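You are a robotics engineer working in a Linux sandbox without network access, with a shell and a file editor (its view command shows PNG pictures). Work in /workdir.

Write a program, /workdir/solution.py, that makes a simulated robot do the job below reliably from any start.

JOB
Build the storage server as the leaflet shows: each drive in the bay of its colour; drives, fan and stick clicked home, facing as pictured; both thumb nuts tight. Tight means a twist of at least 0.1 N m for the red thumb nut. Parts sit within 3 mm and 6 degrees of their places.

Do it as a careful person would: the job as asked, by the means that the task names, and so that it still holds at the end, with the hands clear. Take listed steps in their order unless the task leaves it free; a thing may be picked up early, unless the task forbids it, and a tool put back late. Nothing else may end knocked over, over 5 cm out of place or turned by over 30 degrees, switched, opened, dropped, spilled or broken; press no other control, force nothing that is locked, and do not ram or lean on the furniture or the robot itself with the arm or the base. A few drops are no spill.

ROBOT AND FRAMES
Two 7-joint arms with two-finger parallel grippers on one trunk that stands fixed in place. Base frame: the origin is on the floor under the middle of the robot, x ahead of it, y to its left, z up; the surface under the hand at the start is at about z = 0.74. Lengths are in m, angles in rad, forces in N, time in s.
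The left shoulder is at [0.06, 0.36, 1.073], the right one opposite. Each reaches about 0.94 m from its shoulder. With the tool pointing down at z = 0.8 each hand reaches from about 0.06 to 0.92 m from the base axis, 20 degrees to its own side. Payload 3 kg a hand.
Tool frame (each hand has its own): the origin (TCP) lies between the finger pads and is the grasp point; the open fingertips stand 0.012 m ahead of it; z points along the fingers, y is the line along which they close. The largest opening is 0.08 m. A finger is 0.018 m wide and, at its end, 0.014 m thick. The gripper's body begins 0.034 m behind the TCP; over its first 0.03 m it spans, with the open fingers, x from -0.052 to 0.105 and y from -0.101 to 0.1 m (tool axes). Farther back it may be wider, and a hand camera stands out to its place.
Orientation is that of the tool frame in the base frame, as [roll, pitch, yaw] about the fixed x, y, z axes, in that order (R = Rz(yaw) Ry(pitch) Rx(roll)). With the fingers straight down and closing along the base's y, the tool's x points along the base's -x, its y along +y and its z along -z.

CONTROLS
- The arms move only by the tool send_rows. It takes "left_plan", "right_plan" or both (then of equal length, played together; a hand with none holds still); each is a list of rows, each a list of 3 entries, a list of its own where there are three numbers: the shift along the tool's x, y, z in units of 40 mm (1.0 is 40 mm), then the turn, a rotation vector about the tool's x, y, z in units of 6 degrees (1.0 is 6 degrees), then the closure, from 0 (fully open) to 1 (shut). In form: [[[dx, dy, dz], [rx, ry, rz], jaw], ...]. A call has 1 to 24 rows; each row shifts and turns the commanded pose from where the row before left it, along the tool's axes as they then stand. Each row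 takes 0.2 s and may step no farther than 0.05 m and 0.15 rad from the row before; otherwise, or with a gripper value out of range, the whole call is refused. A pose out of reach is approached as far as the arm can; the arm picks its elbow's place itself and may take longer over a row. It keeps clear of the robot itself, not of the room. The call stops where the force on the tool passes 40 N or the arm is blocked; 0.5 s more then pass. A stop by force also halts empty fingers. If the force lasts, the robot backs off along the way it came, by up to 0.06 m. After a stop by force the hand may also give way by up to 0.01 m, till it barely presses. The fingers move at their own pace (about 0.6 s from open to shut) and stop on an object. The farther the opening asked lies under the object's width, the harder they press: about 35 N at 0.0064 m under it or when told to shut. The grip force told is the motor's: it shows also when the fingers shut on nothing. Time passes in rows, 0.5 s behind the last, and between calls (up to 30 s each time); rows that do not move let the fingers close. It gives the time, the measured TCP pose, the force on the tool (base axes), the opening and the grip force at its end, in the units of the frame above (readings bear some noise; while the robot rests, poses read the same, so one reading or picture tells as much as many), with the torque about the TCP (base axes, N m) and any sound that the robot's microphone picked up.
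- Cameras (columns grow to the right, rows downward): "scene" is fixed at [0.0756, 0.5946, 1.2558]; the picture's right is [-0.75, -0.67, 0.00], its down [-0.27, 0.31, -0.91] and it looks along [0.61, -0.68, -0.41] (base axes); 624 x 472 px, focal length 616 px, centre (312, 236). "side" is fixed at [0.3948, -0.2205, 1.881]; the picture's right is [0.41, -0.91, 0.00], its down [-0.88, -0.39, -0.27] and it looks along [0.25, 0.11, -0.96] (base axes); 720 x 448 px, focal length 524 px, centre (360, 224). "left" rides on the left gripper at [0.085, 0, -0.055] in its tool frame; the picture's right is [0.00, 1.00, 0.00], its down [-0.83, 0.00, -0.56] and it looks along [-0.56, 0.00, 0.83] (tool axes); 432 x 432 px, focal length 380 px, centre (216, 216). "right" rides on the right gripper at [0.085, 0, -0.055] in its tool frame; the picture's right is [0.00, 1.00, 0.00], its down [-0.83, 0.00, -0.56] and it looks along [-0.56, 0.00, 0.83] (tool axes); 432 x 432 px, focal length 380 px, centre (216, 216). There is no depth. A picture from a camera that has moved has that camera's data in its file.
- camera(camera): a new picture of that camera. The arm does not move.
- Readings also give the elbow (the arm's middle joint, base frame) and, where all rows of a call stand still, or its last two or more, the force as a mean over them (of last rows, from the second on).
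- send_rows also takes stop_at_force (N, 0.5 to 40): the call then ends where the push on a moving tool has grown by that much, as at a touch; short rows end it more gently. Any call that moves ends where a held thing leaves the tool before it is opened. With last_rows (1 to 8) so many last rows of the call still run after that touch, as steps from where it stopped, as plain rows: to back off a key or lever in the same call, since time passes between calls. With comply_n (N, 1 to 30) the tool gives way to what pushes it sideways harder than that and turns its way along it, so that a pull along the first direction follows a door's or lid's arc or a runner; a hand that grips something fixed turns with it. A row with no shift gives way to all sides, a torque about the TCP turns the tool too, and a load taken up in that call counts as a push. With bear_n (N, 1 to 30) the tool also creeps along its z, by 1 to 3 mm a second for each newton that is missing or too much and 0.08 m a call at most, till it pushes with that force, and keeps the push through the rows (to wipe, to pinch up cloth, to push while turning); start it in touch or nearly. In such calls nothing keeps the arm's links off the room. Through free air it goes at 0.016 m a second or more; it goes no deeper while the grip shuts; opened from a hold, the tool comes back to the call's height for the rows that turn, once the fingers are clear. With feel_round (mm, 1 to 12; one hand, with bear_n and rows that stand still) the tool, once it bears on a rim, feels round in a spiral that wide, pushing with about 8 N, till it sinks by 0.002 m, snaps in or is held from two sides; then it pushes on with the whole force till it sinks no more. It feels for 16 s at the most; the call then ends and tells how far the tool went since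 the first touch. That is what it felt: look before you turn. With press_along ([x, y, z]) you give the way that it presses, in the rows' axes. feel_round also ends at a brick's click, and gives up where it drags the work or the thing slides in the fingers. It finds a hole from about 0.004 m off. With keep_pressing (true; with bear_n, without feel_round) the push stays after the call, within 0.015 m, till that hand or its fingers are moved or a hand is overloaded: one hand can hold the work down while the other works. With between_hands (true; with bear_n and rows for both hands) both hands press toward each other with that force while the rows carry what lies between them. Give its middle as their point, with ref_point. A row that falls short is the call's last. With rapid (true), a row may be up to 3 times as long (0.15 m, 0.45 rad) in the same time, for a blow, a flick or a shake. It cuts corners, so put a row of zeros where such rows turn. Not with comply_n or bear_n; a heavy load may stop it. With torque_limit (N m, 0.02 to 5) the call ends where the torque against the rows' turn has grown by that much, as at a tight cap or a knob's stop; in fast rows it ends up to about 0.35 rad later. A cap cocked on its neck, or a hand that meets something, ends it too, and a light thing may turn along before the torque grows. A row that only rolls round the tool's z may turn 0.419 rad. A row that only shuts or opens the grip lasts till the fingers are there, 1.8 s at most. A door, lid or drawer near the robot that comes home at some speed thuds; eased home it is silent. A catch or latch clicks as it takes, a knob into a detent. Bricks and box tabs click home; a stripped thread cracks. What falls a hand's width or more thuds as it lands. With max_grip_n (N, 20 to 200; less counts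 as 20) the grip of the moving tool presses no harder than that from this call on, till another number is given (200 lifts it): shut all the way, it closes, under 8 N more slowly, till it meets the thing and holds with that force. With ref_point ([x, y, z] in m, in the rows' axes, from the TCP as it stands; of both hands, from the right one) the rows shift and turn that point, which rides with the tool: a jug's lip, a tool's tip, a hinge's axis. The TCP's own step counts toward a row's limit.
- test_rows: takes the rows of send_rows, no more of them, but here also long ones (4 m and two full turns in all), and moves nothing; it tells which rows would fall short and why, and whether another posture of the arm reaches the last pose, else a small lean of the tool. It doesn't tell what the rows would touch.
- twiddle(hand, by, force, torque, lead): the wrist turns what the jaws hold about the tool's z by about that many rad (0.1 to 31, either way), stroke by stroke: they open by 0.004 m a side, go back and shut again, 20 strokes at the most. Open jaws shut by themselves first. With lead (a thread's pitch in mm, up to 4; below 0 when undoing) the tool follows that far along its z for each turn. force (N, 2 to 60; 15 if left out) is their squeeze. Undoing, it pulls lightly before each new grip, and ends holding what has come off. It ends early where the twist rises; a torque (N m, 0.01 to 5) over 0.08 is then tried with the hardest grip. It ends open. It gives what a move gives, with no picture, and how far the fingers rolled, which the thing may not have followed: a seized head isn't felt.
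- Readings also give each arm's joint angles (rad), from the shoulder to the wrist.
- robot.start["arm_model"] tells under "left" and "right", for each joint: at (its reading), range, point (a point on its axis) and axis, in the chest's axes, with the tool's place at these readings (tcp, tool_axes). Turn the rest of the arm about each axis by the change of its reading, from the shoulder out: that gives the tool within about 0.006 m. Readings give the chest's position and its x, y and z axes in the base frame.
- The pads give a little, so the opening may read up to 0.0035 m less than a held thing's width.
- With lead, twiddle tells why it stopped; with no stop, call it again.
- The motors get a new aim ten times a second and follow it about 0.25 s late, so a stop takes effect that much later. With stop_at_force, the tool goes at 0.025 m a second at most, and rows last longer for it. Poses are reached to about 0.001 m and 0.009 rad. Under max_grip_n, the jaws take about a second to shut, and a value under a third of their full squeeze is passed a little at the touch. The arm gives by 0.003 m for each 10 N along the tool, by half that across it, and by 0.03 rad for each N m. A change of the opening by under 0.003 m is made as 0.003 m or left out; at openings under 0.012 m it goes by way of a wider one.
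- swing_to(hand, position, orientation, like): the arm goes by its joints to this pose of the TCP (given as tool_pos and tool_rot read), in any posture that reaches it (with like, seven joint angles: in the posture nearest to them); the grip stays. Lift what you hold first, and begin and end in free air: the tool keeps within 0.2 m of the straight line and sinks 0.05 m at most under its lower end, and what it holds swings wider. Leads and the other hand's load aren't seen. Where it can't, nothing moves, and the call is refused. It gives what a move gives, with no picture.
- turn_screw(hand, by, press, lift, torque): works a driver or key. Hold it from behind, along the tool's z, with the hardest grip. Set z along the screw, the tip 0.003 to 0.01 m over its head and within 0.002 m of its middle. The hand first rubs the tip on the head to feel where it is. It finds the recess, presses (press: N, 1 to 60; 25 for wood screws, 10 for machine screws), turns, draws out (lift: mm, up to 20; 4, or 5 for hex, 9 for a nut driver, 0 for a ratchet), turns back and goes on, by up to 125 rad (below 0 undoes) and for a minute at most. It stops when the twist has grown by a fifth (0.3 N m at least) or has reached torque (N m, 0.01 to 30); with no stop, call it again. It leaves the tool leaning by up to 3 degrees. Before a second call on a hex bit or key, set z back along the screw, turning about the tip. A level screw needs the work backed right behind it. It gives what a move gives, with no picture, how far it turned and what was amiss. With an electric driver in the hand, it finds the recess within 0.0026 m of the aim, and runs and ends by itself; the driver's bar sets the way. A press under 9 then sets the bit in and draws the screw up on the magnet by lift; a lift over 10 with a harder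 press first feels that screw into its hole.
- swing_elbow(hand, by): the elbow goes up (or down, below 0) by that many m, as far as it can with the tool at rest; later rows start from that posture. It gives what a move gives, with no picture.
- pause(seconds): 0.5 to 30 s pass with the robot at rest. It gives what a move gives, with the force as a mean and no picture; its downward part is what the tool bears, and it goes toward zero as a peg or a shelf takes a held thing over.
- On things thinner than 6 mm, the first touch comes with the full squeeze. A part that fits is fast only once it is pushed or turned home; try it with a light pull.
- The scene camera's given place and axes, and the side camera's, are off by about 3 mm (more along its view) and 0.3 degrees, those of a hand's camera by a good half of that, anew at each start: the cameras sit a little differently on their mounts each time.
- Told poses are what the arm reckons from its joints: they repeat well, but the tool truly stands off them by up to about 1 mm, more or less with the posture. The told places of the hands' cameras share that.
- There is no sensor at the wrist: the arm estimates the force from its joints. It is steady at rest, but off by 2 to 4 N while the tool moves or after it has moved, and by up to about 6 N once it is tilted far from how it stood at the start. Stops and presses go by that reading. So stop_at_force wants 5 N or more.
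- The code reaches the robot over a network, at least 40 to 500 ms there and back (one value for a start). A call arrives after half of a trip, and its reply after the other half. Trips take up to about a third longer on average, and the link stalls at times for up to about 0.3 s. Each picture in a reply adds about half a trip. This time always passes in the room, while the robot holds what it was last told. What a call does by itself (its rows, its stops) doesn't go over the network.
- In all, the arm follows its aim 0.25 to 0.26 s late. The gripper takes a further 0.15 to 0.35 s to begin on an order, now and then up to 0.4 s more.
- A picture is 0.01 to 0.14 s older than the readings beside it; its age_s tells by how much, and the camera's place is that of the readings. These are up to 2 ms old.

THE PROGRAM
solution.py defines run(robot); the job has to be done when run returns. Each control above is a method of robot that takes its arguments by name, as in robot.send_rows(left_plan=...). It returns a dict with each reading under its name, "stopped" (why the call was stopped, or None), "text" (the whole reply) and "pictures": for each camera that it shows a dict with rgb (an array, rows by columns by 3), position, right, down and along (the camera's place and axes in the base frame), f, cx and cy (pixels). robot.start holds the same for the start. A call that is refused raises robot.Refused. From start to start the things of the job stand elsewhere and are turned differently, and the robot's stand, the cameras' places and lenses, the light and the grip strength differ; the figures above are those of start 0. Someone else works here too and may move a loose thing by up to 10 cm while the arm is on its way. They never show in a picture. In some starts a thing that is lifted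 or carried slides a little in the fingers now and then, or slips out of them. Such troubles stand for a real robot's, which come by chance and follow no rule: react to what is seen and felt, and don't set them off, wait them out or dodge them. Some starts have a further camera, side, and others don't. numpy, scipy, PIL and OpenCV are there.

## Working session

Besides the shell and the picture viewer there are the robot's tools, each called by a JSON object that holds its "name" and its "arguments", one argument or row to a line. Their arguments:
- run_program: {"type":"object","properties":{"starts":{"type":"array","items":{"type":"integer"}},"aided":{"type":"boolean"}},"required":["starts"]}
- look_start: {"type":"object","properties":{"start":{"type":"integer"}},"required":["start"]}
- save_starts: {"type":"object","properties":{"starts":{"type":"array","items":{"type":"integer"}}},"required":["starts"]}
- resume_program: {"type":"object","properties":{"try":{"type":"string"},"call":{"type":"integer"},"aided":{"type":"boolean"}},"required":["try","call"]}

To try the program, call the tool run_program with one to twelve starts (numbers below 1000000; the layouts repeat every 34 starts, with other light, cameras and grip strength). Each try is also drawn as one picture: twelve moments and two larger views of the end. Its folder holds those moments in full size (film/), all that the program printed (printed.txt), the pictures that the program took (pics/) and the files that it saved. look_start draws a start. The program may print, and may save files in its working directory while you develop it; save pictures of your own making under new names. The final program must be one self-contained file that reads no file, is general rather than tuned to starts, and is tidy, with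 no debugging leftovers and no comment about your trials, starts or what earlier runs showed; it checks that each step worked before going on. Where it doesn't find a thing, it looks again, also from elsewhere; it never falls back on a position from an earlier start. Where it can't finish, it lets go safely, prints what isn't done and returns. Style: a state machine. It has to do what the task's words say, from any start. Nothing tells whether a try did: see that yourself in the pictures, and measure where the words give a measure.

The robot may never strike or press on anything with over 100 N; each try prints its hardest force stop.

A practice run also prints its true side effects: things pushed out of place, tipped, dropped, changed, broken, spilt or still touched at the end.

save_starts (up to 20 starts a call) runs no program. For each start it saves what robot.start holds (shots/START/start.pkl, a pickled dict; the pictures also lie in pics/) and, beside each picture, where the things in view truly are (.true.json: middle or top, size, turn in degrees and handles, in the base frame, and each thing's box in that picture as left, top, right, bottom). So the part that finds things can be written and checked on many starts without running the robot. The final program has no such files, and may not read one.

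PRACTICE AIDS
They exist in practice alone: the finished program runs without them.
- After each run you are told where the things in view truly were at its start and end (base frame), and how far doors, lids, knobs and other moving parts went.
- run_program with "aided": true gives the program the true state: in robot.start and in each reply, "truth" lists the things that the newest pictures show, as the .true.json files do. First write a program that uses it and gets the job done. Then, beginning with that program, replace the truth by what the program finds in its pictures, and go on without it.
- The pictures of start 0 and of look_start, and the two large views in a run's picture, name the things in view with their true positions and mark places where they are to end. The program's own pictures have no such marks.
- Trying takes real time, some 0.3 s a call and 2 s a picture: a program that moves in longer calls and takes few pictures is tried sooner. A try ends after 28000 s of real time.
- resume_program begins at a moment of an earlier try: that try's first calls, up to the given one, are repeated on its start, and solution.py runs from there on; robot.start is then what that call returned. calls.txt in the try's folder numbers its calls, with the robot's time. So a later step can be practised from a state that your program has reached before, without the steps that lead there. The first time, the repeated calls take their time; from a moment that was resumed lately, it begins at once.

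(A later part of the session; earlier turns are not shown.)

{"name": "run_program", "arguments": {
  "starts": [1102,1106,1111,1113,1114,1116,1119,1120,1121,1122,1123,1124]
}}

```text
start 1102: the program ran to its end; ended at 918 s after 346 calls; force stops 0; side effects: none; picture: runs/052_start1102/film.png
truly, at the start (base frame, m): server chassis middle [0.728, -0.042, 0.812], turned -85.0 degrees; dust filter middle [0.725, 0.245, 0.792], turned -90.0 degrees; clear side panel middle [0.586, -0.32, 0.795], turned -90.0 degrees; clear side panel middle [0.634, -0.32, 0.795], turned -90.0 degrees; server lid middle [0.789, -0.357, 0.754], turned 74.0 degrees; red taped drive middle [0.61, 0.211, 0.794], turned -90.0 degrees; yellow taped drive middle [0.61, 0.305, 0.794], turned -90.0 degrees; green taped drive middle [0.61, 0.164, 0.794], turned -90.0 degrees; blue taped drive middle [0.61, 0.258, 0.794], turned -90.0 degrees; server fan middle [0.827, 0.153, 0.752], turned -10.0 degrees; red thumb nut middle [0.565, -0.147, 0.747], turned -124.0 degrees; red thumb nut middle [0.53, -0.316, 0.747], turned 80.0 degrees; purple boot stick middle [0.71, 0.305, 0.765], turned -90.0 degrees
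truly, at the end (base frame, m): server chassis middle [0.604, -0.032, 0.812], turned -88.0 degrees; dust filter middle [0.616, 0.052, 0.816], turned -88.0 degrees; clear side panel middle [0.585, -0.33, 0.804], turned -90.0 degrees; clear side panel middle [0.67, -0.03, 0.819], turned -88.0 degrees; server lid middle [0.789, -0.357, 0.754], turned 74.0 degrees; red taped drive middle [0.617, 0.017, 0.82], turned -88.0 degrees; yellow taped drive middle [0.618, -0.015, 0.82], turned -88.0 degrees; green taped drive middle [0.619, -0.047, 0.82], turned -88.0 degrees; blue taped drive middle [0.62, -0.079, 0.82], turned -88.0 degrees; server fan middle [0.621, -0.118, 0.808], turned -88.0 degrees; red thumb nut middle [0.697, -0.35, 0.747], turned -123.0 degrees; red thumb nut middle [0.53, -0.316, 0.747], turned 80.0 degrees; purple boot stick middle [0.71, 0.305, 0.765], turned -90.0 degrees
truly, parts that move: shipping carton right flap turns from 0 (shut) to 200 (open) degrees: 150 at the start, 150 to 150 on the way, 150 at the end
PICK: the right hand missed the side panel
PICK: the right hand missed the side panel
PICK: the right hand met something on its way down
PICK: the right hand met something on its way down
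Not done: side panel, lid, thumb nut, thumb nut, boot stick

start 1106: the program ran to its end; ended at 1667 s after 465 calls; force stops 0; side effects: none; picture: runs/052_start1106/film.png
truly, at the start (base frame, m): server chassis middle [0.798, -0.132, 0.812], turned -81.0 degrees; dust filter middle [0.775, 0.145, 0.792], turned -90.0 degrees; clear side panel middle [0.636, -0.42, 0.795], turned -90.0 degrees; clear side panel middle [0.684, -0.42, 0.795], turned -90.0 degrees; server lid middle [0.9, -0.482, 0.754], turned 142.0 degrees; red taped drive middle [0.66, 0.111, 0.794], turned -90.0 degrees; yellow taped drive middle [0.66, 0.205, 0.794], turned -90.0 degrees; green taped drive middle [0.66, 0.064, 0.794], turned -90.0 degrees; blue taped drive middle [0.66, 0.158, 0.794], turned -90.0 degrees; server fan middle [0.622, -0.127, 0.752], turned -50.0 degrees; red thumb nut middle [0.619, -0.004, 0.747], turned -24.0 degrees; red thumb nut middle [0.641, -0.054, 0.747], turned 25.0 degrees; purple boot stick middle [0.76, 0.205, 0.765], turned -90.0 degrees
truly, at the end (base frame, m): server chassis middle [0.652, -0.132, 0.812], turned -88.0 degrees; dust filter middle [0.664, -0.046, 0.817], turned -88.0 degrees; clear side panel middle [0.615, -0.134, 0.819], turned -88.0 degrees; clear side panel middle [0.719, -0.129, 0.819], turned -88.0 degrees; server lid middle [0.667, -0.132, 0.886], turned 92.0 degrees; red taped drive middle [0.664, -0.083, 0.82], turned -87.0 degrees; yellow taped drive middle [0.665, -0.115, 0.82], turned -87.0 degrees; green taped drive middle [0.667, -0.147, 0.82], turned -88.0 degrees; blue taped drive middle [0.668, -0.179, 0.82], turned -88.0 degrees; server fan middle [0.67, -0.218, 0.808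], turned -88.0 degrees; red thumb nut middle [0.671, -0.248, 0.883], turned -37.0 degrees; red thumb nut middle [0.661, -0.014, 0.883], turned 16.0 degrees; purple boot stick middle [0.591, -0.219, 0.79], turned -88.0 degrees
truly, parts that move: shipping carton right flap turns from 0 (shut) to 200 (open) degrees: 150 at the start, 150 to 150 on the way, 150 at the end
CHOOSE: no way to take the fan
The server is built.

start 1111: the program ran to its end; ended at 1717 s after 448 calls; force stops 1, the hardest at 46 N; side effects: none; picture: runs/052_start1111/film.png
truly, at the start (base frame, m): server chassis middle [0.805, -0.115, 0.812], turned -78.0 degrees; dust filter middle [0.775, 0.145, 0.792], turned -90.0 degrees; clear side panel middle [0.636, -0.42, 0.795], turned -90.0 degrees; clear side panel middle [0.684, -0.42, 0.795], turned -90.0 degrees; server lid middle [0.927, -0.489, 0.754], turned 39.0 degrees; red taped drive middle [0.66, 0.111, 0.794], turned -90.0 degrees; yellow taped drive middle [0.66, 0.205, 0.794], turned -90.0 degrees; green taped drive middle [0.66, 0.064, 0.794], turned -90.0 degrees; blue taped drive middle [0.66, 0.158, 0.794], turned -90.0 degrees; server fan middle [0.623, 0.271, 0.755], turned 91.0 degrees; red thumb nut middle [0.618, -0.014, 0.747], turned -152.0 degrees; red thumb nut middle [0.656, -0.229, 0.747], turned 2.0 degrees; purple boot stick middle [0.76, 0.205, 0.765], turned -90.0 degrees
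truly, at the end (base frame, m): server chassis middle [0.655, -0.127, 0.812], turned -89.0 degrees; dust filter middle [0.668, -0.042, 0.818], turned -89.0 degrees; clear side panel middle [0.617, -0.128, 0.819], turned -89.0 degrees; clear side panel middle [0.72, -0.126, 0.819], turned -89.0 degrees; server lid middle [0.669, -0.128, 0.886], turned 91.0 degrees; red taped drive middle [0.668, -0.079, 0.82], turned -89.0 degrees; yellow taped drive middle [0.669, -0.111, 0.82], turned -89.0 degrees; green taped drive middle [0.669, -0.143, 0.82], turned -90.0 degrees; blue taped drive middle [0.67, -0.175, 0.82], turned -90.0 degrees; server fan middle [0.67, -0.214, 0.808], turned -89.0 degrees; red thumb nut middle [0.667, -0.01, 0.883], turned -133.0 degrees; red thumb nut middle [0.67, -0.244, 0.883], turned 19.0 degrees; purple boot stick middle [0.592, -0.214, 0.789], turned -90.0 degrees
truly, parts that move: shipping carton right flap turns from 0 (shut) to 200 (open) degrees: 150 at the start, 150 to 150 on the way, 150 at the end
CARRY: the blue drive slipped out
CARRY: the blue drive slipped out
The server is built.

start 1113: the program ran to its end; ended at 1334 s after 382 calls; force stops 1, the hardest at 40 N; side effects: none; picture: runs/052_start1113/film.png
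truly, at the start (base frame, m): server chassis middle [0.827, -0.084, 0.812], turned -85.0 degrees; dust filter middle [0.775, 0.195, 0.792], turned -90.0 degrees; clear side panel middle [0.636, -0.37, 0.795], turned -90.0 degrees; clear side panel middle [0.684, -0.37, 0.795], turned -90.0 degrees; server lid middle [0.861, -0.382, 0.754], turned -98.0 degrees; red taped drive middle [0.66, 0.161, 0.794], turned -90.0 degrees; yellow taped drive middle [0.66, 0.255, 0.794], turned -90.0 degrees; green taped drive middle [0.66, 0.114, 0.794], turned -90.0 degrees; blue taped drive middle [0.66, 0.208, 0.794], turned -90.0 degrees; server fan middle [0.648, -0.061, 0.752], turned -135.0 degrees; red thumb nut middle [0.655, 0.023, 0.747], turned -16.0 degrees; red thumb nut middle [0.646, -0.2, 0.747], turned -100.0 degrees; purple boot stick middle [0.76, 0.255, 0.765], turned -90.0 degrees
truly, at the end (base frame, m): server chassis middle [0.655, -0.085, 0.812], turned -91.0 degrees; dust filter middle [0.67, 0.0, 0.816], turned -91.0 degrees; clear side panel middle [0.616, -0.084, 0.819], turned -91.0 degrees; clear side panel middle [0.724, -0.086, 0.819], turned -91.0 degrees; server lid middle [0.67, -0.085, 0.886], turned -91.0 degrees; red taped drive middle [0.67, -0.037, 0.82], turned -91.0 degrees; yellow taped drive middle [0.669, -0.069, 0.82], turned -91.0 degrees; green taped drive middle [0.669, -0.101, 0.82], turned -91.0 degrees; blue taped drive middle [0.669, -0.133, 0.82], turned -90.0 degrees; server fan middle [0.668, -0.172, 0.808], turned -90.0 degrees; red thumb nut middle [0.668, -0.202, 0.883], turned 31.0 degrees; red thumb nut middle [0.671, 0.032, 0.883], turned -106.0 degrees; purple boot stick middle [0.59, -0.169, 0.789], turned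 -91.0 degrees
truly, parts that move: shipping carton right flap turns from 0 (shut) to 200 (open) degrees: 150 at the start, 150 to 150 on the way, 150 at the end
The server is built.

start 1114: the program ran to its end; ended at 1395 s after 368 calls; force stops 1, the hardest at 49 N; side effects: none; picture: runs/052_start1114/film.png
truly, at the start (base frame, m): server chassis middle [0.702, -0.036, 0.812], turned -93.0 degrees; dust filter middle [0.725, 0.245, 0.792], turned -90.0 degrees; clear side panel middle [0.586, -0.32, 0.795], turned -90.0 degrees; clear side panel middle [0.634, -0.32, 0.795], turned -90.0 degrees; server lid middle [0.8, -0.345, 0.754], turned 87.0 degrees; red taped drive middle [0.61, 0.211, 0.794], turned -90.0 degrees; yellow taped drive middle [0.61, 0.305, 0.794], turned -90.0 degrees; green taped drive middle [0.61, 0.164, 0.794], turned -90.0 degrees; blue taped drive middle [0.61, 0.258, 0.794], turned -90.0 degrees; server fan middle [0.686, 0.384, 0.755], turned 90.0 degrees; red thumb nut middle [0.853, 0.109, 0.747], turned -140.0 degrees; red thumb nut middle [0.843, 0.065, 0.747], turned 117.0 degrees; purple boot stick middle [0.71, 0.305, 0.765], turned -90.0 degrees
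truly, at the end (base frame, m): server chassis middle [0.603, -0.03, 0.812], turned -91.0 degrees; dust filter middle [0.618, 0.055, 0.816], turned -91.0 degrees; clear side panel middle [0.562, -0.03, 0.819], turned -91.0 degrees; clear side panel middle [0.671, -0.03, 0.819], turned -91.0 degrees; server lid middle [0.617, -0.03, 0.886], turned 90.0 degrees; red taped drive middle [0.617, 0.018, 0.82], turned -90.0 degrees; yellow taped drive middle [0.617, -0.014, 0.82], turned -91.0 degrees; green taped drive middle [0.617, -0.046, 0.82], turned -91.0 degrees; blue taped drive middle [0.616, -0.078, 0.82], turned -90.0 degrees; server fan middle [0.616, -0.117, 0.808], turned -90.0 degrees; red thumb nut middle [0.618, 0.087, 0.883], turned -151.0 degrees; red thumb nut middle [0.616, -0.147, 0.883], turned 107.0 degrees; purple boot stick middle [0.538, -0.115, 0.79], turned -91.0 degrees
truly, parts that move: shipping carton right flap turns from 0 (shut) to 200 (open) degrees: 150 at the start, 150 to 150 on the way, 150 at the end
CHECK: the boot stick is not home
The server is built.

start 1116: the program ran to its end; ended at 1695 s after 457 calls; force stops 1, the hardest at 40 N; side effects: none; picture: runs/052_start1116/film.png
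truly, at the start (base frame, m): server chassis middle [0.629, 0.017, 0.812], turned 89.0 degrees; dust filter middle [0.725, 0.295, 0.792], turned -90.0 degrees; clear side panel middle [0.586, -0.27, 0.795], turned -90.0 degrees; clear side panel middle [0.634, -0.27, 0.795], turned -90.0 degrees; server lid middle [0.826, -0.362, 0.754], turned -50.0 degrees; red taped drive middle [0.61, 0.261, 0.794], turned -90.0 degrees; yellow taped drive middle [0.61, 0.355, 0.794], turned -90.0 degrees; green taped drive middle [0.61, 0.214, 0.794], turned -90.0 degrees; blue taped drive middle [0.61, 0.308, 0.794], turned -90.0 degrees; server fan middle [0.812, 0.078, 0.752], turned -91.0 degrees; red thumb nut middle [0.541, 0.178, 0.747], turned 136.0 degrees; red thumb nut middle [0.785, -0.034, 0.747], turned -99.0 degrees; purple boot stick middle [0.71, 0.355, 0.765], turned -90.0 degrees
truly, at the end (base frame, m): server chassis middle [0.602, 0.021, 0.812], turned -94.0 degrees; dust filter middle [0.622, 0.105, 0.816], turned -94.0 degrees; clear side panel middle [0.562, 0.023, 0.819], turned -94.0 degrees; clear side panel middle [0.667, 0.017, 0.819], turned -94.0 degrees; server lid middle [0.616, 0.02, 0.886], turned -93.0 degrees; red taped drive middle [0.619, 0.068, 0.82], turned -93.0 degrees; yellow taped drive middle [0.617, 0.036, 0.82], turned -94.0 degrees; green taped drive middle [0.615, 0.004, 0.82], turned -93.0 degrees; blue taped drive middle [0.613, -0.028, 0.82], turned -94.0 degrees; server fan middle [0.611, -0.067, 0.808], turned -94.0 degrees; red thumb nut middle [0.623, 0.137, 0.883], turned 149.0 degrees; red thumb nut middle [0.609, -0.097, 0.883], turned 51.0 degrees; purple boot stick middle [0.533, -0.06, 0.789], turned -94.0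 degrees
truly, parts that move: shipping carton right flap turns from 0 (shut) to 200 (open) degrees: 150 at the start, 150 to 150 on the way, 150 at the end
CARRY: the thumb nut slipped out
CARRY: the blue drive slipped out
The server is built.

start 1119: the program ran to its end; ended at 1308 s after 359 calls; force stops 0; side effects: none; picture: runs/052_start1119/film.png
truly, at the start (base frame, m): server chassis middle [0.732, -0.128, 0.812], turned -83.0 degrees; dust filter middle [0.775, 0.145, 0.792], turned -90.0 degrees; clear side panel middle [0.636, -0.42, 0.795], turned -90.0 degrees; clear side panel middle [0.684, -0.42, 0.795], turned -90.0 degrees; server lid middle [0.94, -0.491, 0.754], turned -4.0 degrees; red taped drive middle [0.66, 0.111, 0.794], turned -90.0 degrees; yellow taped drive middle [0.66, 0.205, 0.794], turned -90.0 degrees; green taped drive middle [0.66, 0.064, 0.794], turned -90.0 degrees; blue taped drive middle [0.66, 0.158, 0.794], turned -90.0 degrees; server fan middle [0.657, 0.262, 0.755], turned 90.0 degrees; red thumb nut middle [0.597, -0.215, 0.747], turned 59.0 degrees; red thumb nut middle [0.875, -0.182, 0.747], turned -102.0 degrees; purple boot stick middle [0.76, 0.205, 0.765], turned -90.0 degrees
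truly, at the end (base frame, m): server chassis middle [0.654, -0.129, 0.812], turned -88.0 degrees; dust filter middle [0.666, -0.043, 0.816], turned -88.0 degrees; clear side panel middle [0.617, -0.13, 0.819], turned -88.0 degrees; clear side panel middle [0.719, -0.127, 0.819], turned -88.0 degrees; server lid middle [0.668, -0.129, 0.886], turned -88.0 degrees; red taped drive middle [0.667, -0.08, 0.82], turned -88.0 degrees; yellow taped drive middle [0.668, -0.112, 0.82], turned -88.0 degrees; green taped drive middle [0.669, -0.144, 0.82], turned -88.0 degrees; blue taped drive middle [0.67, -0.176, 0.82], turned -88.0 degrees; server fan middle [0.671, -0.215, 0.808], turned -88.0 degrees; red thumb nut middle [0.664, -0.011, 0.883], turned 50.0 degrees; red thumb nut middle [0.672, -0.245, 0.883], turned -141.0 degrees; purple boot stick middle [0.592, -0.216, 0.789], turned -88.0 degrees
truly, parts that move: shipping carton right flap turns from 0 (shut) to 200 (open) degrees: 150 at the start, 150 to 150 on the way, 150 at the end
The server is built.

start 1120: the program ran to its end; ended at 1258 s after 341 calls; force stops 1, the hardest at 40 N; side effects: none; picture: runs/052_start1120/film.png
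truly, at the start (base frame, m): server chassis middle [0.751, -0.122, 0.812], turned -98.0 degrees; dust filter middle [0.775, 0.145, 0.792], turned -90.0 degrees; clear side panel middle [0.636, -0.42, 0.795], turned -90.0 degrees; clear side panel middle [0.684, -0.42, 0.795], turned -90.0 degrees; server lid middle [0.847, -0.483, 0.754], turned -90.0 degrees; red taped drive middle [0.66, 0.111, 0.794], turned -90.0 degrees; yellow taped drive middle [0.66, 0.205, 0.794], turned -90.0 degrees; green taped drive middle [0.66, 0.064, 0.794], turned -90.0 degrees; blue taped drive middle [0.66, 0.158, 0.794], turned -90.0 degrees; server fan middle [0.641, 0.307, 0.752], turned 173.0 degrees; red thumb nut middle [0.781, -0.3, 0.747], turned 63.0 degrees; red thumb nut middle [0.603, -0.224, 0.747], turned 149.0 degrees; purple boot stick middle [0.76, 0.205, 0.765], turned -90.0 degrees
truly, at the end (base frame, m): server chassis middle [0.652, -0.127, 0.812], turned -90.0 degrees; dust filter middle [0.667, -0.042, 0.816], turned -90.0 degrees; clear side panel middle [0.612, -0.128, 0.819], turned -90.0 degrees; clear side panel middle [0.721, -0.127, 0.819], turned -90.0 degrees; server lid middle [0.666, -0.127, 0.886], turned -90.0 degrees; red taped drive middle [0.666, -0.079, 0.82], turned -91.0 degrees; yellow taped drive middle [0.666, -0.111, 0.82], turned -90.0 degrees; green taped drive middle [0.666, -0.143, 0.82], turned -90.0 degrees; blue taped drive middle [0.666, -0.175, 0.82], turned -90.0 degrees; server fan middle [0.666, -0.214, 0.808], turned -90.0 degrees; red thumb nut middle [0.666, -0.244, 0.883], turned 51.0 degrees; red thumb nut middle [0.667, -0.01, 0.883], turned 137.0 degrees; purple boot stick middle [0.587, -0.212, 0.789],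 turned -89.0 degrees
truly, parts that move: shipping carton right flap turns from 0 (shut) to 200 (open) degrees: 150 at the start, 150 to 150 on the way, 150 at the end
The server is built.

start 1121: the program ran to its end; ended at 1284 s after 345 calls; force stops 0; side effects: none; picture: runs/052_start1121/film.png
truly, at the start (base frame, m): server chassis middle [0.76, -0.137, 0.812], turned -76.0 degrees; dust filter middle [0.725, 0.145, 0.792], turned -90.0 degrees; clear side panel middle [0.586, -0.42, 0.795], turned -90.0 degrees; clear side panel middle [0.634, -0.42, 0.795], turned -90.0 degrees; server lid middle [0.767, -0.461, 0.754], turned -85.0 degrees; red taped drive middle [0.61, 0.111, 0.794], turned -90.0 degrees; yellow taped drive middle [0.61, 0.205, 0.794], turned -90.0 degrees; green taped drive middle [0.61, 0.064, 0.794], turned -90.0 degrees; blue taped drive middle [0.61, 0.158, 0.794], turned -90.0 degrees; server fan middle [0.81, 0.246, 0.755], turned 5.0 degrees; red thumb nut middle [0.588, -0.232, 0.747], turned -69.0 degrees; red thumb nut middle [0.577, -0.116, 0.747], turned 57.0 degrees; purple boot stick middle [0.71, 0.205, 0.765], turned -90.0 degrees
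truly, at the end (base frame, m): server chassis middle [0.604, -0.127, 0.812], turned -87.0 degrees; dust filter middle [0.614, -0.04, 0.816], turned -87.0 degrees; clear side panel middle [0.567, -0.129, 0.819], turned -87.0 degrees; clear side panel middle [0.673, -0.123, 0.819], turned -87.0 degrees; server lid middle [0.619, -0.126, 0.886], turned -87.0 degrees; red taped drive middle [0.616, -0.078, 0.82], turned -87.0 degrees; yellow taped drive middle [0.617, -0.11, 0.82], turned -88.0 degrees; green taped drive middle [0.619, -0.142, 0.82], turned -87.0 degrees; blue taped drive middle [0.621, -0.174, 0.82], turned -88.0 degrees; server fan middle [0.622, -0.213, 0.808], turned -88.0 degrees; red thumb nut middle [0.613, -0.009, 0.883], turned -74.0 degrees; red thumb nut middle [0.624, -0.243, 0.883], turned 47.0 degrees; purple boot stick middle [0.544, -0.215, 0.789], turned -87.0 degrees
truly, parts that move: shipping carton right flap turns from 0 (shut) to 200 (open) degrees: 150 at the start, 150 to 150 on the way, 150 at the end
The server is built.

start 1122: the program ran to its end; ended at 1226 s after 325 calls; force stops 1, the hardest at 40 N; side effects: none; picture: runs/052_start1122/film.png
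truly, at the start (base frame, m): server chassis middle [0.834, -0.164, 0.812], turned 95.0 degrees; dust filter middle [0.775, 0.145, 0.792], turned -90.0 degrees; clear side panel middle [0.636, -0.42, 0.795], turned -90.0 degrees; clear side panel middle [0.684, -0.42, 0.795], turned -90.0 degrees; server lid middle [0.814, -0.464, 0.754], turned 74.0 degrees; red taped drive middle [0.66, 0.111, 0.794], turned -90.0 degrees; yellow taped drive middle [0.66, 0.205, 0.794], turned -90.0 degrees; green taped drive middle [0.66, 0.064, 0.794], turned -90.0 degrees; blue taped drive middle [0.66, 0.158, 0.794], turned -90.0 degrees; server fan middle [0.704, 0.297, 0.752], turned -61.0 degrees; red thumb nut middle [0.596, 0.226, 0.747], turned -63.0 degrees; red thumb nut middle [0.576, -0.333, 0.747], turned 96.0 degrees; purple boot stick middle [0.76, 0.205, 0.765], turned -90.0 degrees
truly, at the end (base frame, m): server chassis middle [0.651, -0.13, 0.812], turned -93.0 degrees; dust filter middle [0.67, -0.046, 0.816], turned -93.0 degrees; clear side panel middle [0.611, -0.129, 0.819], turned -93.0 degrees; clear side panel middle [0.716, -0.134, 0.819], turned -93.0 degrees; server lid middle [0.666, -0.131, 0.886], turned 87.0 degrees; red taped drive middle [0.668, -0.083, 0.82], turned -93.0 degrees; yellow taped drive middle [0.666, -0.115, 0.82], turned -94.0 degrees; green taped drive middle [0.664, -0.147, 0.82], turned -93.0 degrees; blue taped drive middle [0.663, -0.179, 0.82], turned -93.0 degrees; server fan middle [0.661, -0.218, 0.808], turned -93.0 degrees; red thumb nut middle [0.671, -0.014, 0.883], turned -79.0 degrees; red thumb nut middle [0.659, -0.248, 0.883], turned 83.0 degrees; purple boot stick middle [0.582, -0.213, 0.789], turned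 -92.0 degrees
truly, parts that move: shipping carton right flap turns from 0 (shut) to 200 (open) degrees: 150 at the start, 150 to 150 on the way, 150 at the end
The server is built.

start 1123: the program ran to its end; ended at 1512 s after 402 calls; force stops 1, the hardest at 40 N; side effects: none; picture: runs/052_start1123/film.png
truly, at the start (base frame, m): server chassis middle [0.779, -0.148, 0.812], turned 77.0 degrees; dust filter middle [0.775, 0.145, 0.792], turned -90.0 degrees; clear side panel middle [0.636, -0.42, 0.795], turned -90.0 degrees; clear side panel middle [0.684, -0.42, 0.795], turned -90.0 degrees; server lid middle [0.828, -0.446, 0.754], turned -83.0 degrees; red taped drive middle [0.66, 0.111, 0.794], turned -90.0 degrees; yellow taped drive middle [0.66, 0.205, 0.794], turned -90.0 degrees; green taped drive middle [0.66, 0.064, 0.794], turned -90.0 degrees; blue taped drive middle [0.66, 0.158, 0.794], turned -90.0 degrees; server fan middle [0.87, 0.235, 0.755], turned 20.0 degrees; red thumb nut middle [0.642, -0.254, 0.747], turned 55.0 degrees; red thumb nut middle [0.578, 0.175, 0.747], turned -21.0 degrees; purple boot stick middle [0.76, 0.205, 0.765], turned -90.0 degrees
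truly, at the end (base frame, m): server chassis middle [0.656, -0.13, 0.812], turned -88.0 degrees; dust filter middle [0.669, -0.045, 0.818], turned -88.0 degrees; clear side panel middle [0.617, -0.131, 0.819], turned -88.0 degrees; clear side panel middle [0.723, -0.128, 0.819], turned -88.0 degrees; server lid middle [0.67, -0.13, 0.886], turned -88.0 degrees; red taped drive middle [0.668, -0.082, 0.82], turned -88.0 degrees; yellow taped drive middle [0.67, -0.114, 0.82], turned -88.0 degrees; green taped drive middle [0.671, -0.146, 0.82], turned -88.0 degrees; blue taped drive middle [0.672, -0.178, 0.82], turned -88.0 degrees; server fan middle [0.673, -0.217, 0.808], turned -88.0 degrees; red thumb nut middle [0.675, -0.247, 0.883], turned 45.0 degrees; red thumb nut middle [0.666, -0.013, 0.883], turned -26.0 degrees; purple boot stick middle [0.595, -0.218, 0.789], turned -88.0 degrees
truly, parts that move: shipping carton right flap turns from 0 (shut) to 200 (open) degrees: 150 at the start, 150 to 150 on the way, 150 at the end
CARRY: the yellow drive slipped out
The server is built.

start 1124: the program ran to its end; ended at 1353 s after 360 calls; force stops 0; side effects: none; picture: runs/052_start1124/film.png
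truly, at the start (base frame, m): server chassis middle [0.726, -0.04, 0.812], turned -89.0 degrees; dust filter middle [0.725, 0.245, 0.792], turned -90.0 degrees; clear side panel middle [0.586, -0.32, 0.795], turned -90.0 degrees; clear side panel middle [0.634, -0.32, 0.795], turned -90.0 degrees; server lid middle [0.794, -0.335, 0.754], turned -105.0 degrees; red taped drive middle [0.61, 0.211, 0.794], turned -90.0 degrees; yellow taped drive middle [0.61, 0.305, 0.794], turned -90.0 degrees; green taped drive middle [0.61, 0.164, 0.794], turned -90.0 degrees; blue taped drive middle [0.61, 0.258, 0.794], turned -90.0 degrees; server fan middle [0.58, -0.11, 0.752], turned -117.0 degrees; red thumb nut middle [0.608, 0.088, 0.747], turned 121.0 degrees; red thumb nut middle [0.848, -0.085, 0.747], turned 101.0 degrees; purple boot stick middle [0.71, 0.305, 0.765], turned -90.0 degrees
truly, at the end (base frame, m): server chassis middle [0.6, -0.03, 0.812], turned -89.0 degrees; dust filter middle [0.613, 0.055, 0.816], turned -89.0 degrees; clear side panel middle [0.563, -0.031, 0.819], turned -89.0 degrees; clear side panel middle [0.666, -0.03, 0.819], turned -89.0 degrees; server lid middle [0.615, -0.03, 0.886], turned -89.0 degrees; red taped drive middle [0.613, 0.018, 0.82], turned -89.0 degrees; yellow taped drive middle [0.614, -0.014, 0.82], turned -89.0 degrees; green taped drive middle [0.614, -0.046, 0.82], turned -89.0 degrees; blue taped drive middle [0.615, -0.078, 0.82], turned -88.0 degrees; server fan middle [0.615, -0.117, 0.808], turned -89.0 degrees; red thumb nut middle [0.616, -0.147, 0.883], turned 167.0 degrees; red thumb nut middle [0.612, 0.087, 0.883], turned -67.0 degrees; purple boot stick middle [0.537, -0.116, 0.789], turned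 -90.0 degrees
truly, parts that move: shipping carton right flap turns from 0 (shut) to 200 (open) degrees: 150 at the start, 150 to 150 on the way, 150 at the end
The server is built.
```

```bash
cd /workdir && cp -r src src_v44 && grep -n 'side panel' runs/052_start1102/log.txt | head -40 | cut -c1-200; grep -c BUG runs/052_*/log.txt
```

```text
28:      locate side panel True  (585.9,-319.2,4.2 h-89.8 l0.1) d 2.3s
30:      locate side panel True  (634.7,-319.0,4.3 h-89.8 l0.1) d 2.1s
339:   plan side panel seat right cost0.09 tool(634.9,-391.2,100.1 h-89.8 l0.1) goal(671.5,-29.7,28.9 h-88.4 l0.2)  0.8s
340:PICK side panel
345:      locate side panel True  (633.6,-319.8,4.2 h-90.0 l0.1) d[ 0.8 -1.1 -0.1][ 0.  -0.1 -0.2] 0.1s
349:      locate side panel True  (634.1,-317.7,4.2 h-89.9 l0.1) d[-2.1  0.5  0.1][-0.1 -0.2  0.1] 0.1s
353:CARRY side panel
357:      gauge side panel 0.0  (672.3,-29.6,175.8 h-88.5 l0.0) d[0. 0. 0.][ 0.  0. -0.] 0.0s
361:      gauge side panel 0.0  (672.5,-30.3,50.7 h-88.5 l0.0) d[0. 0. 0.][-0.  0. -0.] 0.0s
363:INSERT side panel
370:TAMP side panel
375:CHECK side panel
379:   plan side panel seat right cost0.10 tool(586.1,-391.3,100.1 h-89.8 l0.1) goal(565.7,-33.2,28.2 h-88.3 l0.2)  0.9s
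380:PICK side panel
384:      locate side panel True  (586.6,-319.1,4.4 h-89.9 l0.2) d[-0.   0.7  0.2][-0.1 -0.2 -0. ] 0.2s
388:      locate side panel True  (586.2,-319.2,4.8 h-89.8 l0.3) d[ 0.1 -0.4  0.4][-0.1 -0.1  0.1] 0.2s
392:CARRY side panel
396:      gauge side panel 0.0  (566.7,-33.4,175.5 h-88.3 l0.0) d[0. 0. 0.][-0.  0. -0.] 0.0s
400:      gauge side panel 0.0  (565.7,-33.3,50.2 h-88.3 l0.0) d[0. 0. 0.][-0. -0.  0.] 0.0s
402:INSERT side panel
406:REGRIP side panel
415:   plan side panel relay right cost0.00 tool(557.9,-105.1,267.3 h-88.3 l0.5) goal(585.9,-319.1,4.9 h-89.9 l0.3)  0.1s
416:CARRY side panel
419:      gauge side panel 0.0  (586.0,-319.2,174.2 h-89.8 l0.4) d[0. 0. 0.][-0.  0.  0.] 0.0s
422:      gauge side panel 0.0  (586.8,-317.9,27.1 h-89.8 l0.0) d[0. 0. 0.][-0.  0.  0.] 0.0s
423:SET_DOWN side panel
429:      locate side panel True  (582.1,-297.1,22.8 h-90.1 l1.7) d[-21.2  -3.6   6.6][-0.9 -1.3 -0.1] 0.2s
431:   plan side panel seat right cost0.45 tool(584.6,-367.8,119.7 h-89.7 l15.8) goal(565.6,-32.8,28.8 h-88.3 l0.3)  0.8s
432:PICK side panel
436:      locate side panel True  (583.2,-286.0,22.4 h-90.6 l2.4) d[-11.1   1.1  -0.2][ 0.5 -1.4 -0.5] 0.1s
440:      locate side panel True  (585.6,-285.4,26.5 h-89.7 l3.1) d[-0.5  2.4  4.1][ 0.7 -1.   0.8] 0.1s
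443:   plan side panel seat right cost0.49 tool(586.5,-352.1,126.3 h-89.7 l3.1) goal(565.6,-32.8,28.8 h-88.3 l0.3)  0.8s
444:PICK side panel
448:      locate side panel True  (582.0,-289.2,28.7 h-89.8 l3.7) d[ 3.9 -3.6  1.9][-1.3 -0.2 -0.1] 0.1s
452:      locate side panel True  (582.0,-297.2,38.0 h-89.5 l5.9) d[ 8.5 -0.3  8.9][-0.4 -2.3  0.3] 0.1s
455:   plan side panel seat right cost0.06 tool(584.7,-216.3,126.5 h-89.5 l5.9) goal(565.6,-32.8,28.8 h-88.3 l0.3)  0.8s
456:PICK side panel
460:      locate side panel True  (581.8,-298.1,33.7 h-89.9 l5.9) d[ 0.5 -0.1 -4.4][-0.1  0.  -0.4] 0.1s
464:      locate side panel True  (584.6,-299.0,28.1 h-87.3 l5.7) d[ 0.3  3.  -5.5][-0.   0.2  2.6] 0.1s
468:CARRY side panel
runs/052_start1102/log.txt:0
runs/052_start1106/log.txt:0
runs/052_start1111/log.txt:0
runs/052_start1113/log.txt:0
runs/052_start1114/log.txt:0
runs/052_start1116/log.txt:0
runs/052_start1119/log.txt:0
runs/052_start1120/log.txt:0
runs/052_start1121/log.txt:0
runs/052_start1122/log.txt:0
runs/052_start1123/log.txt:0
runs/052_start1124/log.txt:0
```

```bash
cd /workdir && sed -n '/^CARRY boot/,$p' runs/052_start1114/log.txt | sed -e 's/stopped in row.*line[^|]*/STOP/' | cut -c1-190
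```

```text
CARRY boot stick
   #336 t1294 l 24  p[542.6 167.   76.2] F[ 0.7  2.1 -0.7] gap18.0/22 
   #337 t1300 l 24  p[ 530.7 -100.8   89.2] F[ 1.6  1.8 -0.2] gap18.0/22 
   #338 t1301 l 4  p[ 521.1 -115.   119. ] F[ 0.9  0.6 -0.9] gap18.0/22 
   #339 picture left
      gauge boot stick 0.55  (520.3,-114.7,82.8 h-90.7 l1.3) d[-0.2 -2.  -0.9][-1.3  0.3 -0.1] 0.1s
      refine chassis 0.78  (617.3,-29.8,1.5 h-90.6 l0.5) d[ 0.1 -0.1  1. ][0.  0.2 0.1] 0.0s
   #340 t1305 l 7 {'stop_at_force': 8} p[ 537.3 -114.4   79.1] F[ 1.4  0.4 -1.1] gap18.0/22 
INSERT boot stick
   #341 t1308 l 11 {'stop_at_force': 9} p[ 537.7 -114.3   69.9] F[ 0.3  0.6 -1.2] gap18.0/22 STOP
   #342 t1312 l 17 {'stop_at_force': 34} p[ 539.2 -114.4   67.9] F[-5.1  8.1 23.8] gap18.0/22 
   #343 t1315 l 2  p[ 539.2 -114.3   67.9] F[-0.3  2.2  0.3] gap22.0/0 
   #344 t1318 l 12  p[ 539.5 -114.9  179.2] F[ 1.4  1.5 -1.5] gap22.0/0 
PRESS boot stick
   #345 t1324 l 24  p[480.6 278.  309.9] F[ 1.1 -0.4 -0.3] gap0.0/22 
   #346 t1327 l 13  p[448.2 499.7 378. ] F[ 1.   0.4 -1.2] gap0.0/22 
   #347 t1332 l swing_to {'position': [0.4482, 0.4997, 1.118], 'orientation': [3.142, 0.007, 3.141], 'like': [-0.3461249264520988, -0.4497092962945526, -0.00014753019605729805, 2.40886727601
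   #348 t1338 l 24  p[507.7  90.3 253.4] F[ 0.4  1.7 -0.6] gap0.0/22 
   #349 t1341 l 12  p[ 537.2 -115.   190. ] F[ 0.7  3.3 -1. ] gap0.0/22 
   #350 t1346 l 11 {'stop_at_force': 8} p[ 538.  -115.5   92.4] F[ 1.   1.  -0.8] gap0.0/22 
   #351 t1352 l 24 {'stop_at_force': 34} p[ 540.8 -116.1   87. ] F[0.5 2.  1. ] gap0.0/0 stopped in row 24 (left hand): the force on the tool passed its limit at 49 N (the readings are from 
   #352 t1355 l 11 {'stop_at_force': 40} p[ 539.2 -115.7   87. ] F[-2.1  8.4 30.4] gap0.4/2 
   #353 t1358 l 11  p[ 539.  -115.1  173.4] F[ 0.2  1.7 -2.1] gap0.0/0 heard: snap
CHECK boot stick
   #354 picture left
      refine chassis 0.64  (617.3,-29.6,0.9 h-90.5 l0.4) d[-0.2 -0.  -0.7][-0.  -0.1  0.1] 0.1s
      locate boot stick True [0.57, 0.0, 0.0, 0.0, 0.58, 0.0, 0.36, 0.14, 0.05, 0.17] (536.0,-111.5,26.5 h-91.6 l7.1) d[-2.6 -1.7 -2.3][-4.8  4.7 -0.9] 1.6s
TROUBLE the boot stick is not home
RECOVER boot stick
   #355 t1361 l 4  p[ 538.9 -115.5  190.2] F[ 1.7  1.  -2.9] gap0.0/0 
CHOOSE 
   plan boot stick seat left cost1.47 tool(539.0,-114.6,61.2 h-5.8 l40.2) goal(537.7,-114.1,28.8 h-90.5 l0.4)  0.4s
PICK boot stick
   #356 t1364 l 2  p[ 539.3 -114.1  191.3] F[ 0.8  1.6 -0.8] gap38.0/0 
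   #357 picture left
      locate boot stick True [0.71, 0.0, 0.0, 0.0, 0.65, 0.0, 0.4, 0.11, 0.14, 0.18] (537.0,-111.3,26.2 h-91.0 l6.5) d[-0.2  1.  -0.2][1.2 0.3 0.6] 1.4s
   #358 t1371 l 11 {'stop_at_force': 10} p[ 538.7 -118.1  100.4] F[0.1 1.7 0.4] gap38.0/0 
   #359 picture left
      locate boot stick True [0.58, 0.0, 0.0, 0.0, 0.5, 0.0, 0.41, 0.02, 0.06, 0.14] (537.3,-112.6,26.0 h-91.0 l5.1) d[ 1.3  0.3 -0.1][ 0.3 -1.7 -0.1] 1.3s
   #360 t1375 l 6 {'stop_at_force': 10} p[ 538.  -114.9   61.5] F[1.3 2.1 0.2] gap38.0/0 
   #361 t1377 l 2  p[ 537.7 -116.1   61.7] F[ 1.7 -0.2  0.7] gap18.0/23 
   #362 t1378 l 8 {'stop_at_force': 9} p[ 537.6 -116.    61.7] F[-0.6  1.8 -0.4] gap18.0/22 STOP
   #363 t1380 l 3 {'stop_at_force': 8} p[ 537.6 -116.    61.7] F[-1.2  1.8 -0.4] gap18.0/22 
   #364 t1382 l 2  p[ 538.3 -115.3   61.6] F[0.5 2.4 0.1] gap22.0/0 
   #365 t1385 l 12  p[ 537.6 -115.3  191.4] F[ 0.6  0.6 -1.1] gap22.0/0 
CHECK boot stick
   #366 picture left
      refine chassis 0.65  (616.9,-29.9,1.1 h-90.5 l0.3) d[ 0.3 -0.4  0.2][ 0.  -0.1 -0. ] 0.1s
      locate boot stick True [0.64] (539.3,-115.3,29.3 h-90.5 l0.9) d[1.  2.1 0.1][-0.4  0.5  0. ] 0.0s
CHOOSE 
FINISH boot stick
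   #367 t1391 l 24  p[482.  272.6 312.1] F[ 1.1  1.3 -1.7] gap22.0/0 
   #368 t1395 l 14  p[449.5 499.4 382.6] F[ 0.4  0.6 -0.6] gap22.0/0 
END done=12 real 1634s cpu 89s sim 1395s
```

```bash
cd /workdir && sed -n '379,500p' runs/052_start1102/log.txt | sed -e 's/stopped in row.*line[^|]*/STOP/' | cut -c1-170
```

```text
   plan side panel seat right cost0.10 tool(586.1,-391.3,100.1 h-89.8 l0.1) goal(565.7,-33.2,28.2 h-88.3 l0.2)  0.9s
PICK side panel
   #225 t621 r 14  p[ 586.  -390.9  187.4] F[1.2 1.6 0.6] gap23.0/0 
   #226 picture right
      refine panel rack 0.71  (611.0,-319.1,0.3 h-89.9 l0.2) d[1.4 1.3 0.1][-0.  -0.   0.1] 0.2s
      locate side panel True  (586.6,-319.1,4.4 h-89.9 l0.2) d[-0.   0.7  0.2][-0.1 -0.2 -0. ] 0.2s
   #227 t624 r 6 {'stop_at_force': 10} p[ 587.6 -390.3  140.7] F[0.6 1.  1. ] gap23.0/0 
   #228 picture right
      refine panel rack 0.7  (610.6,-319.2,0.7 h-89.8 l0.3) d[ 0.1 -0.4  0.3][-0.1 -0.1  0.1] 0.1s
      locate side panel True  (586.2,-319.2,4.8 h-89.8 l0.3) d[ 0.1 -0.4  0.4][-0.1 -0.1  0.1] 0.2s
   #229 t627 r 6 {'stop_at_force': 10} p[ 587.  -390.6  101.1] F[ 0.6 -0.3  1.2] gap23.0/0 
   #230 t628 r 2  p[ 586.6 -390.6  101.1] F[-0.3  0.   1.8] gap2.4/43 
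   #231 t630 r 8 {'stop_at_force': 25} p[ 586.  -390.7  112.4] F[-0.3  0.9 -0.6] gap2.4/43 
CARRY side panel
   #232 t634 r 13  p[ 586.  -390.8  272.3] F[-0.1  1.8 -1.2] gap2.4/43 
   #233 t636 r 10  p[ 568.1 -104.6  271.4] F[ 0.8  0.1 -0.3] gap2.4/43 
   #234 picture right
      gauge side panel 0.0  (566.7,-33.4,175.5 h-88.3 l0.0) d[0. 0. 0.][-0.  0. -0.] 0.0s
      refine chassis 0.5  (619.0,-31.2,0.9 h-88.3 l0.2) d[-0.3  0.3  0.6][0. 0. 0.] 0.2s
   #235 t643 r 13 {'stop_at_force': 8} p[ 567.4 -104.7  146.3] F[-1.4  1.   0.6] gap2.4/43 
   #236 picture right
      gauge side panel 0.0  (565.7,-33.3,50.2 h-88.3 l0.0) d[0. 0. 0.][-0. -0.  0.] 0.0s
      refine chassis 0.53  (618.7,-31.2,1.0 h-88.3 l0.3) d[-0.1 -0.3  0.1][ 0.   0.1 -0. ] 0.2s
INSERT side panel
   #237 t648 r 24 {'stop_at_force': 20} p[ 568.4 -115.3  145.3] F[-0.1  0.8 -0.8] gap2.4/43 
   #238 t654 r 24 {'stop_at_force': 20} p[ 569.  -116.1  141.8] F[-0.4  0.2  2.3] gap2.4/43 STOP
   #239 t656 r 15 {'stop_at_force': 9} p[ 568.2 -104.5  139.5] F[-1.3  0.8  1.4] gap2.4/43 STOP
REGRIP side panel
   #240 t659 r 12  p[ 567.2 -103.4  271.2] F[ 0.6  0.4 -0.1] gap2.4/43 
   #241 t665 r 12 {'stop_at_force': 8} p[ 558.9 -106.   154.3] F[1.  1.5 1.3] gap2.4/43 
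   #242 t670 r 20 {'stop_at_force': 14} p[ 559.7 -105.2  125.5] F[-0.6 -0.2 12.8] gap2.4/43 
   #243 t671 r 2  p[ 559.5 -105.4  125.4] F[-0.2  0.6  1.1] gap13.4/0 
   #244 t672 r 3 {'stop_at_force': 8} p[ 557.7 -105.   118.6] F[0.7 0.4 1.7] gap13.4/0 
   #245 t674 r 2  p[ 557.5 -105.2  118.5] F[0.5 0.6 1.6] gap2.9/43 
   #246 t677 r 13  p[ 557.9 -105.1  267.3] F[-0.8  1.   0.3] gap2.9/43 
CHOOSE 
   plan side panel relay right cost0.00 tool(557.9,-105.1,267.3 h-88.3 l0.5) goal(585.9,-319.1,4.9 h-89.9 l0.3)  0.1s
CARRY side panel
   #247 t681 r 10  p[ 586.5 -389.8  264.9] F[ 0.3  0.6 -0.4] gap2.9/43 
   #248 picture right
      gauge side panel 0.0  (586.0,-319.2,174.2 h-89.8 l0.4) d[0. 0. 0.][-0.  0.  0.] 0.0s
   #249 t688 r 15 {'stop_at_force': 8} p[ 587.  -389.3  116.9] F[0.  0.2 0.2] gap2.9/43 
   #250 picture right
      gauge side panel 0.0  (586.8,-317.9,27.1 h-89.8 l0.0) d[0. 0. 0.][-0.  0.  0.] 0.0s
SET_DOWN side panel
   #251 t691 r 15 {'stop_at_force': 9} p[ 586.6 -390.7  105.7] F[-0.5  2.   0.8] gap2.9/43 STOP
   #252 t692 r 2  p[ 586.2 -390.2  105.2] F[0.4 2.2 2.1] gap13.0/0 
   #253 t695 r 10  p[ 585.9 -390.4  186.9] F[ 0.4 -0.1  0.4] gap13.0/0 
   #254 picture right
      refine panel rack 0.73  (610.7,-318.8,0.7 h-89.8 l0.3) d[-0.3  0.1  0. ][-0.  -0.  -0.1] 0.1s
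      locate side panel True  (582.1,-297.1,22.8 h-90.1 l1.7) d[-21.2  -3.6   6.6][-0.9 -1.3 -0.1] 0.2s
CHOOSE 
   plan side panel seat right cost0.45 tool(584.6,-367.8,119.7 h-89.7 l15.8) goal(565.6,-32.8,28.8 h-88.3 l0.3)  0.8s
PICK side panel
   #255 t697 r 3  p[ 585.  -367.5  189.6] F[1.5 0.6 1.1] gap23.0/0 
   #256 picture right
      refine panel rack 0.76  (610.3,-318.8,0.8 h-89.7 l0.4) d[-0.  -0.3  0.2][ 0.  -0.1  0.1] 0.1s
      locate side panel True  (583.2,-286.0,22.4 h-90.6 l2.4) d[-11.1   1.1  -0.2][ 0.5 -1.4 -0.5] 0.1s
   #257 t700 r 6 {'stop_at_force': 10} p[ 584.6 -354.   160.7] F[0.6 0.  1.4] gap23.0/0 
   #258 picture right
      refine panel rack 0.72  (610.7,-318.9,0.7 h-89.7 l0.3) d[ 0.1  0.4 -0.1][0.  0.1 0.1] 0.1s
      locate side panel True  (585.6,-285.4,26.5 h-89.7 l3.1) d[-0.5  2.4  4.1][ 0.7 -1.   0.8] 0.1s
   #259 t702 r 6  p[ 585.  -354.1  189.4] F[-0.1  1.1 -0.1] gap23.0/0 
CHOOSE 
   plan side panel seat right cost0.49 tool(586.5,-352.1,126.3 h-89.7 l3.1) goal(565.6,-32.8,28.8 h-88.3 l0.3)  0.8s
PICK side panel
   #260 t704 r 4  p[ 586.9 -351.7  188.2] F[0.1 0.  0.6] gap23.0/0 
   #261 picture right
      refine panel rack 0.74  (610.8,-319.4,0.8 h-89.9 l0.4) d[0.6 0.1 0.1][-0.1  0.  -0.2] 0.1s
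      locate side panel True  (582.0,-289.2,28.7 h-89.8 l3.7) d[ 3.9 -3.6  1.9][-1.3 -0.2 -0.1] 0.1s
   #262 t706 r 4 {'stop_at_force': 10} p[ 585.4 -355.2  167.9] F[0.  0.6 1.8] gap23.0/0 
   #263 picture right
      refine panel rack 0.7  (610.9,-319.7,1.0 h-89.9 l0.5) d[0.2 0.  0.2][-0.1 -0.1  0. ] 0.1s
      locate side panel True  (582.0,-297.2,38.0 h-89.5 l5.9) d[ 8.5 -0.3  8.9][-0.4 -2.3  0.3] 0.1s
   #264 t708 r 5  p[ 586.8 -355.   187.5] F[0.3 0.4 0.5] gap23.0/0 
CHOOSE 
   plan side panel seat right cost0.06 tool(584.7,-216.3,126.5 h-89.5 l5.9) goal(565.6,-32.8,28.8 h-88.3 l0.3)  0.8s
PICK side panel
   #265 t711 r 6  p[ 584.6 -216.2  188.3] F[0.1 0.9 0.4] gap23.0/0 
   #266 picture right
      refine panel rack 0.71  (611.6,-321.8,1.1 h-89.8 l0.6) d[2.1 0.7 0.1][-0.1 -0.   0.1] 0.0s
      locate side panel True  (581.8,-298.1,33.7 h-89.9 l5.9) d[ 0.5 -0.1 -4.4][-0.1  0.  -0.4] 0.1s
   #267 t713 r 5 {'stop_at_force': 10} p[ 586.9 -217.5  161.5] F[0.2 0.8 0.6] gap23.0/0 
   #268 picture right
      refine panel rack 0.69  (611.6,-321.4,1.3 h-89.7 l0.7) d[-0.3 -0.   0.2][-0.2 -0.   0. ] 0.0s
      locate side panel True  (584.6,-299.0,28.1 h-87.3 l5.7) d[ 0.3  3.  -5.5][-0.   0.2  2.6] 0.1s
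   #269 t716 r 7 {'stop_at_force': 10} p[ 584.1 -217.9  117.6] F[ 0.7 -0.1  1. ] gap23.0/0 
   #270 t718 r 2  p[ 585.2 -217.7  117.9] F[2.6 0.6 0.1] gap2.9/43 
   #271 t720 r 7 {'stop_at_force': 25} p[ 584.9 -217.9  128.5] F[ 2.2 -0.5 -2.3] gap2.9/43 
CARRY side panel
   #272 t723 r 13  p[ 585.5 -217.3  275.2] F[ 0.4  1.  -0.9] gap2.9/43 
   #273 t725 r 9  p[563.3  39.5 272.6] F[ 0.   0.1 -0.1] gap2.9/43 
   #274 picture right
      gauge side panel 0.0  (565.4,-32.5,175.4 h-88.5 l0.0) d[0. 0. 0.][-0.  0. -0.] 0.0s
      refine chassis 0.38  (617.7,-30.7,1.5 h-88.8 l0.3) d[-0.5 -1.   0.5][ 0.  -0.  -0.5] 0.1s
   #275 t732 r 13 {'stop_at_force': 8} p[563.2  40.7 148.6] F[0.  0.6 4.1] gap2.9/43 
   #276 picture right
      gauge side panel 0.0  (565.5,-33.5,52.6 h-88.5 l0.7) d[0. 0. 0.][-0.  0.  0.] 0.0s
      refine chassis 0.49  (618.9,-31.0,0.9 h-88.2 l0.2) d[ 0.4  1.2 -0.7][-0.1 -0.1  0.6] 0.1s
INSERT side panel
   #277 t737 r 24 {'stop_at_force': 20} p[563.4  48.6 144.2] F[-0.4  0.   0.4] gap2.9/43 
   #278 t743 r 24 {'stop_at_force': 20} p[563.4  55.  136.4] F[0.2 1.1 5.4] gap2.9/43 
   #279 t747 r 17 {'stop_at_force': 20} p[563.7  46.  136.2] F[-1.4  5.6 11.8] gap2.9/43 
   #280 t748 r 9 {'stop_at_force': 9} p[563.5  42.6 136.2] F[-0.1  1.3  1.6] gap2.9/43 STOP
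REGRIP side panel
   #281 t751 r 12  p[563.6  43.  274.7] F[-0.3  1.2 -0.5] gap2.9/43 
   #282 t757 r 12 {'stop_at_force': 8} p[554.5  39.3 154.5] F[1.1 0.6 0.5] gap2.9/43 
   #283 t762 r 19 {'stop_at_force': 14} p[554.   38.6 123.7] F[-0.8 -0.1  8. ] gap2.9/43 
   #284 t763 r 2  p[553.9  38.6 123.7] F[-0.1  1.   1.9] gap13.0/0 
   #285 t764 r 3 {'stop_at_force': 8} p[554.6  37.9 122.2] F[0.1 2.1 0.3] gap13.0/0 
   #286 t766 r 2  p[554.5  37.9 122.1] F[0.1 2.  0.4] gap2.9/43 
   #287 t769 r 13  p[554.9  37.7 268.7] F[-0.4  0.9 -1.6] gap2.9/44 
CHOOSE 
   plan side panel seat right cost0.00 tool(554.9,37.7,268.7 h-88.5 l0.2) goal(565.9,-32.7,28.7 h-88.2 l0.2)  0.1s
CARRY side panel
   #288 t770 r 1  p[563.8  39.1 269. ] F[-1.   0.6  0.3] gap2.9/43 
   #289 picture right
      gauge side panel 0.0  (566.6,-32.4,175.6 h-88.0 l0.0) d[0. 0. 0.][-0.  0.  0.] 0.0s
      refine chassis 0.35  (619.3,-31.6,1.3 h-88.4 l0.3) d[0.6 0.3 0.4][ 0.1 -0.1 -0.2] 0.1s
   #290 t776 r 13 {'stop_at_force': 8} p[563.4  38.1 144.2] F[0.2 0.9 0.8] gap2.9/43 
   #291 picture right
      gauge side panel 0.0  (565.6,-33.2,51.6 h-88.5 l0.0) d[0. 0. 0.][0. 0. 0.] 0.0s
```

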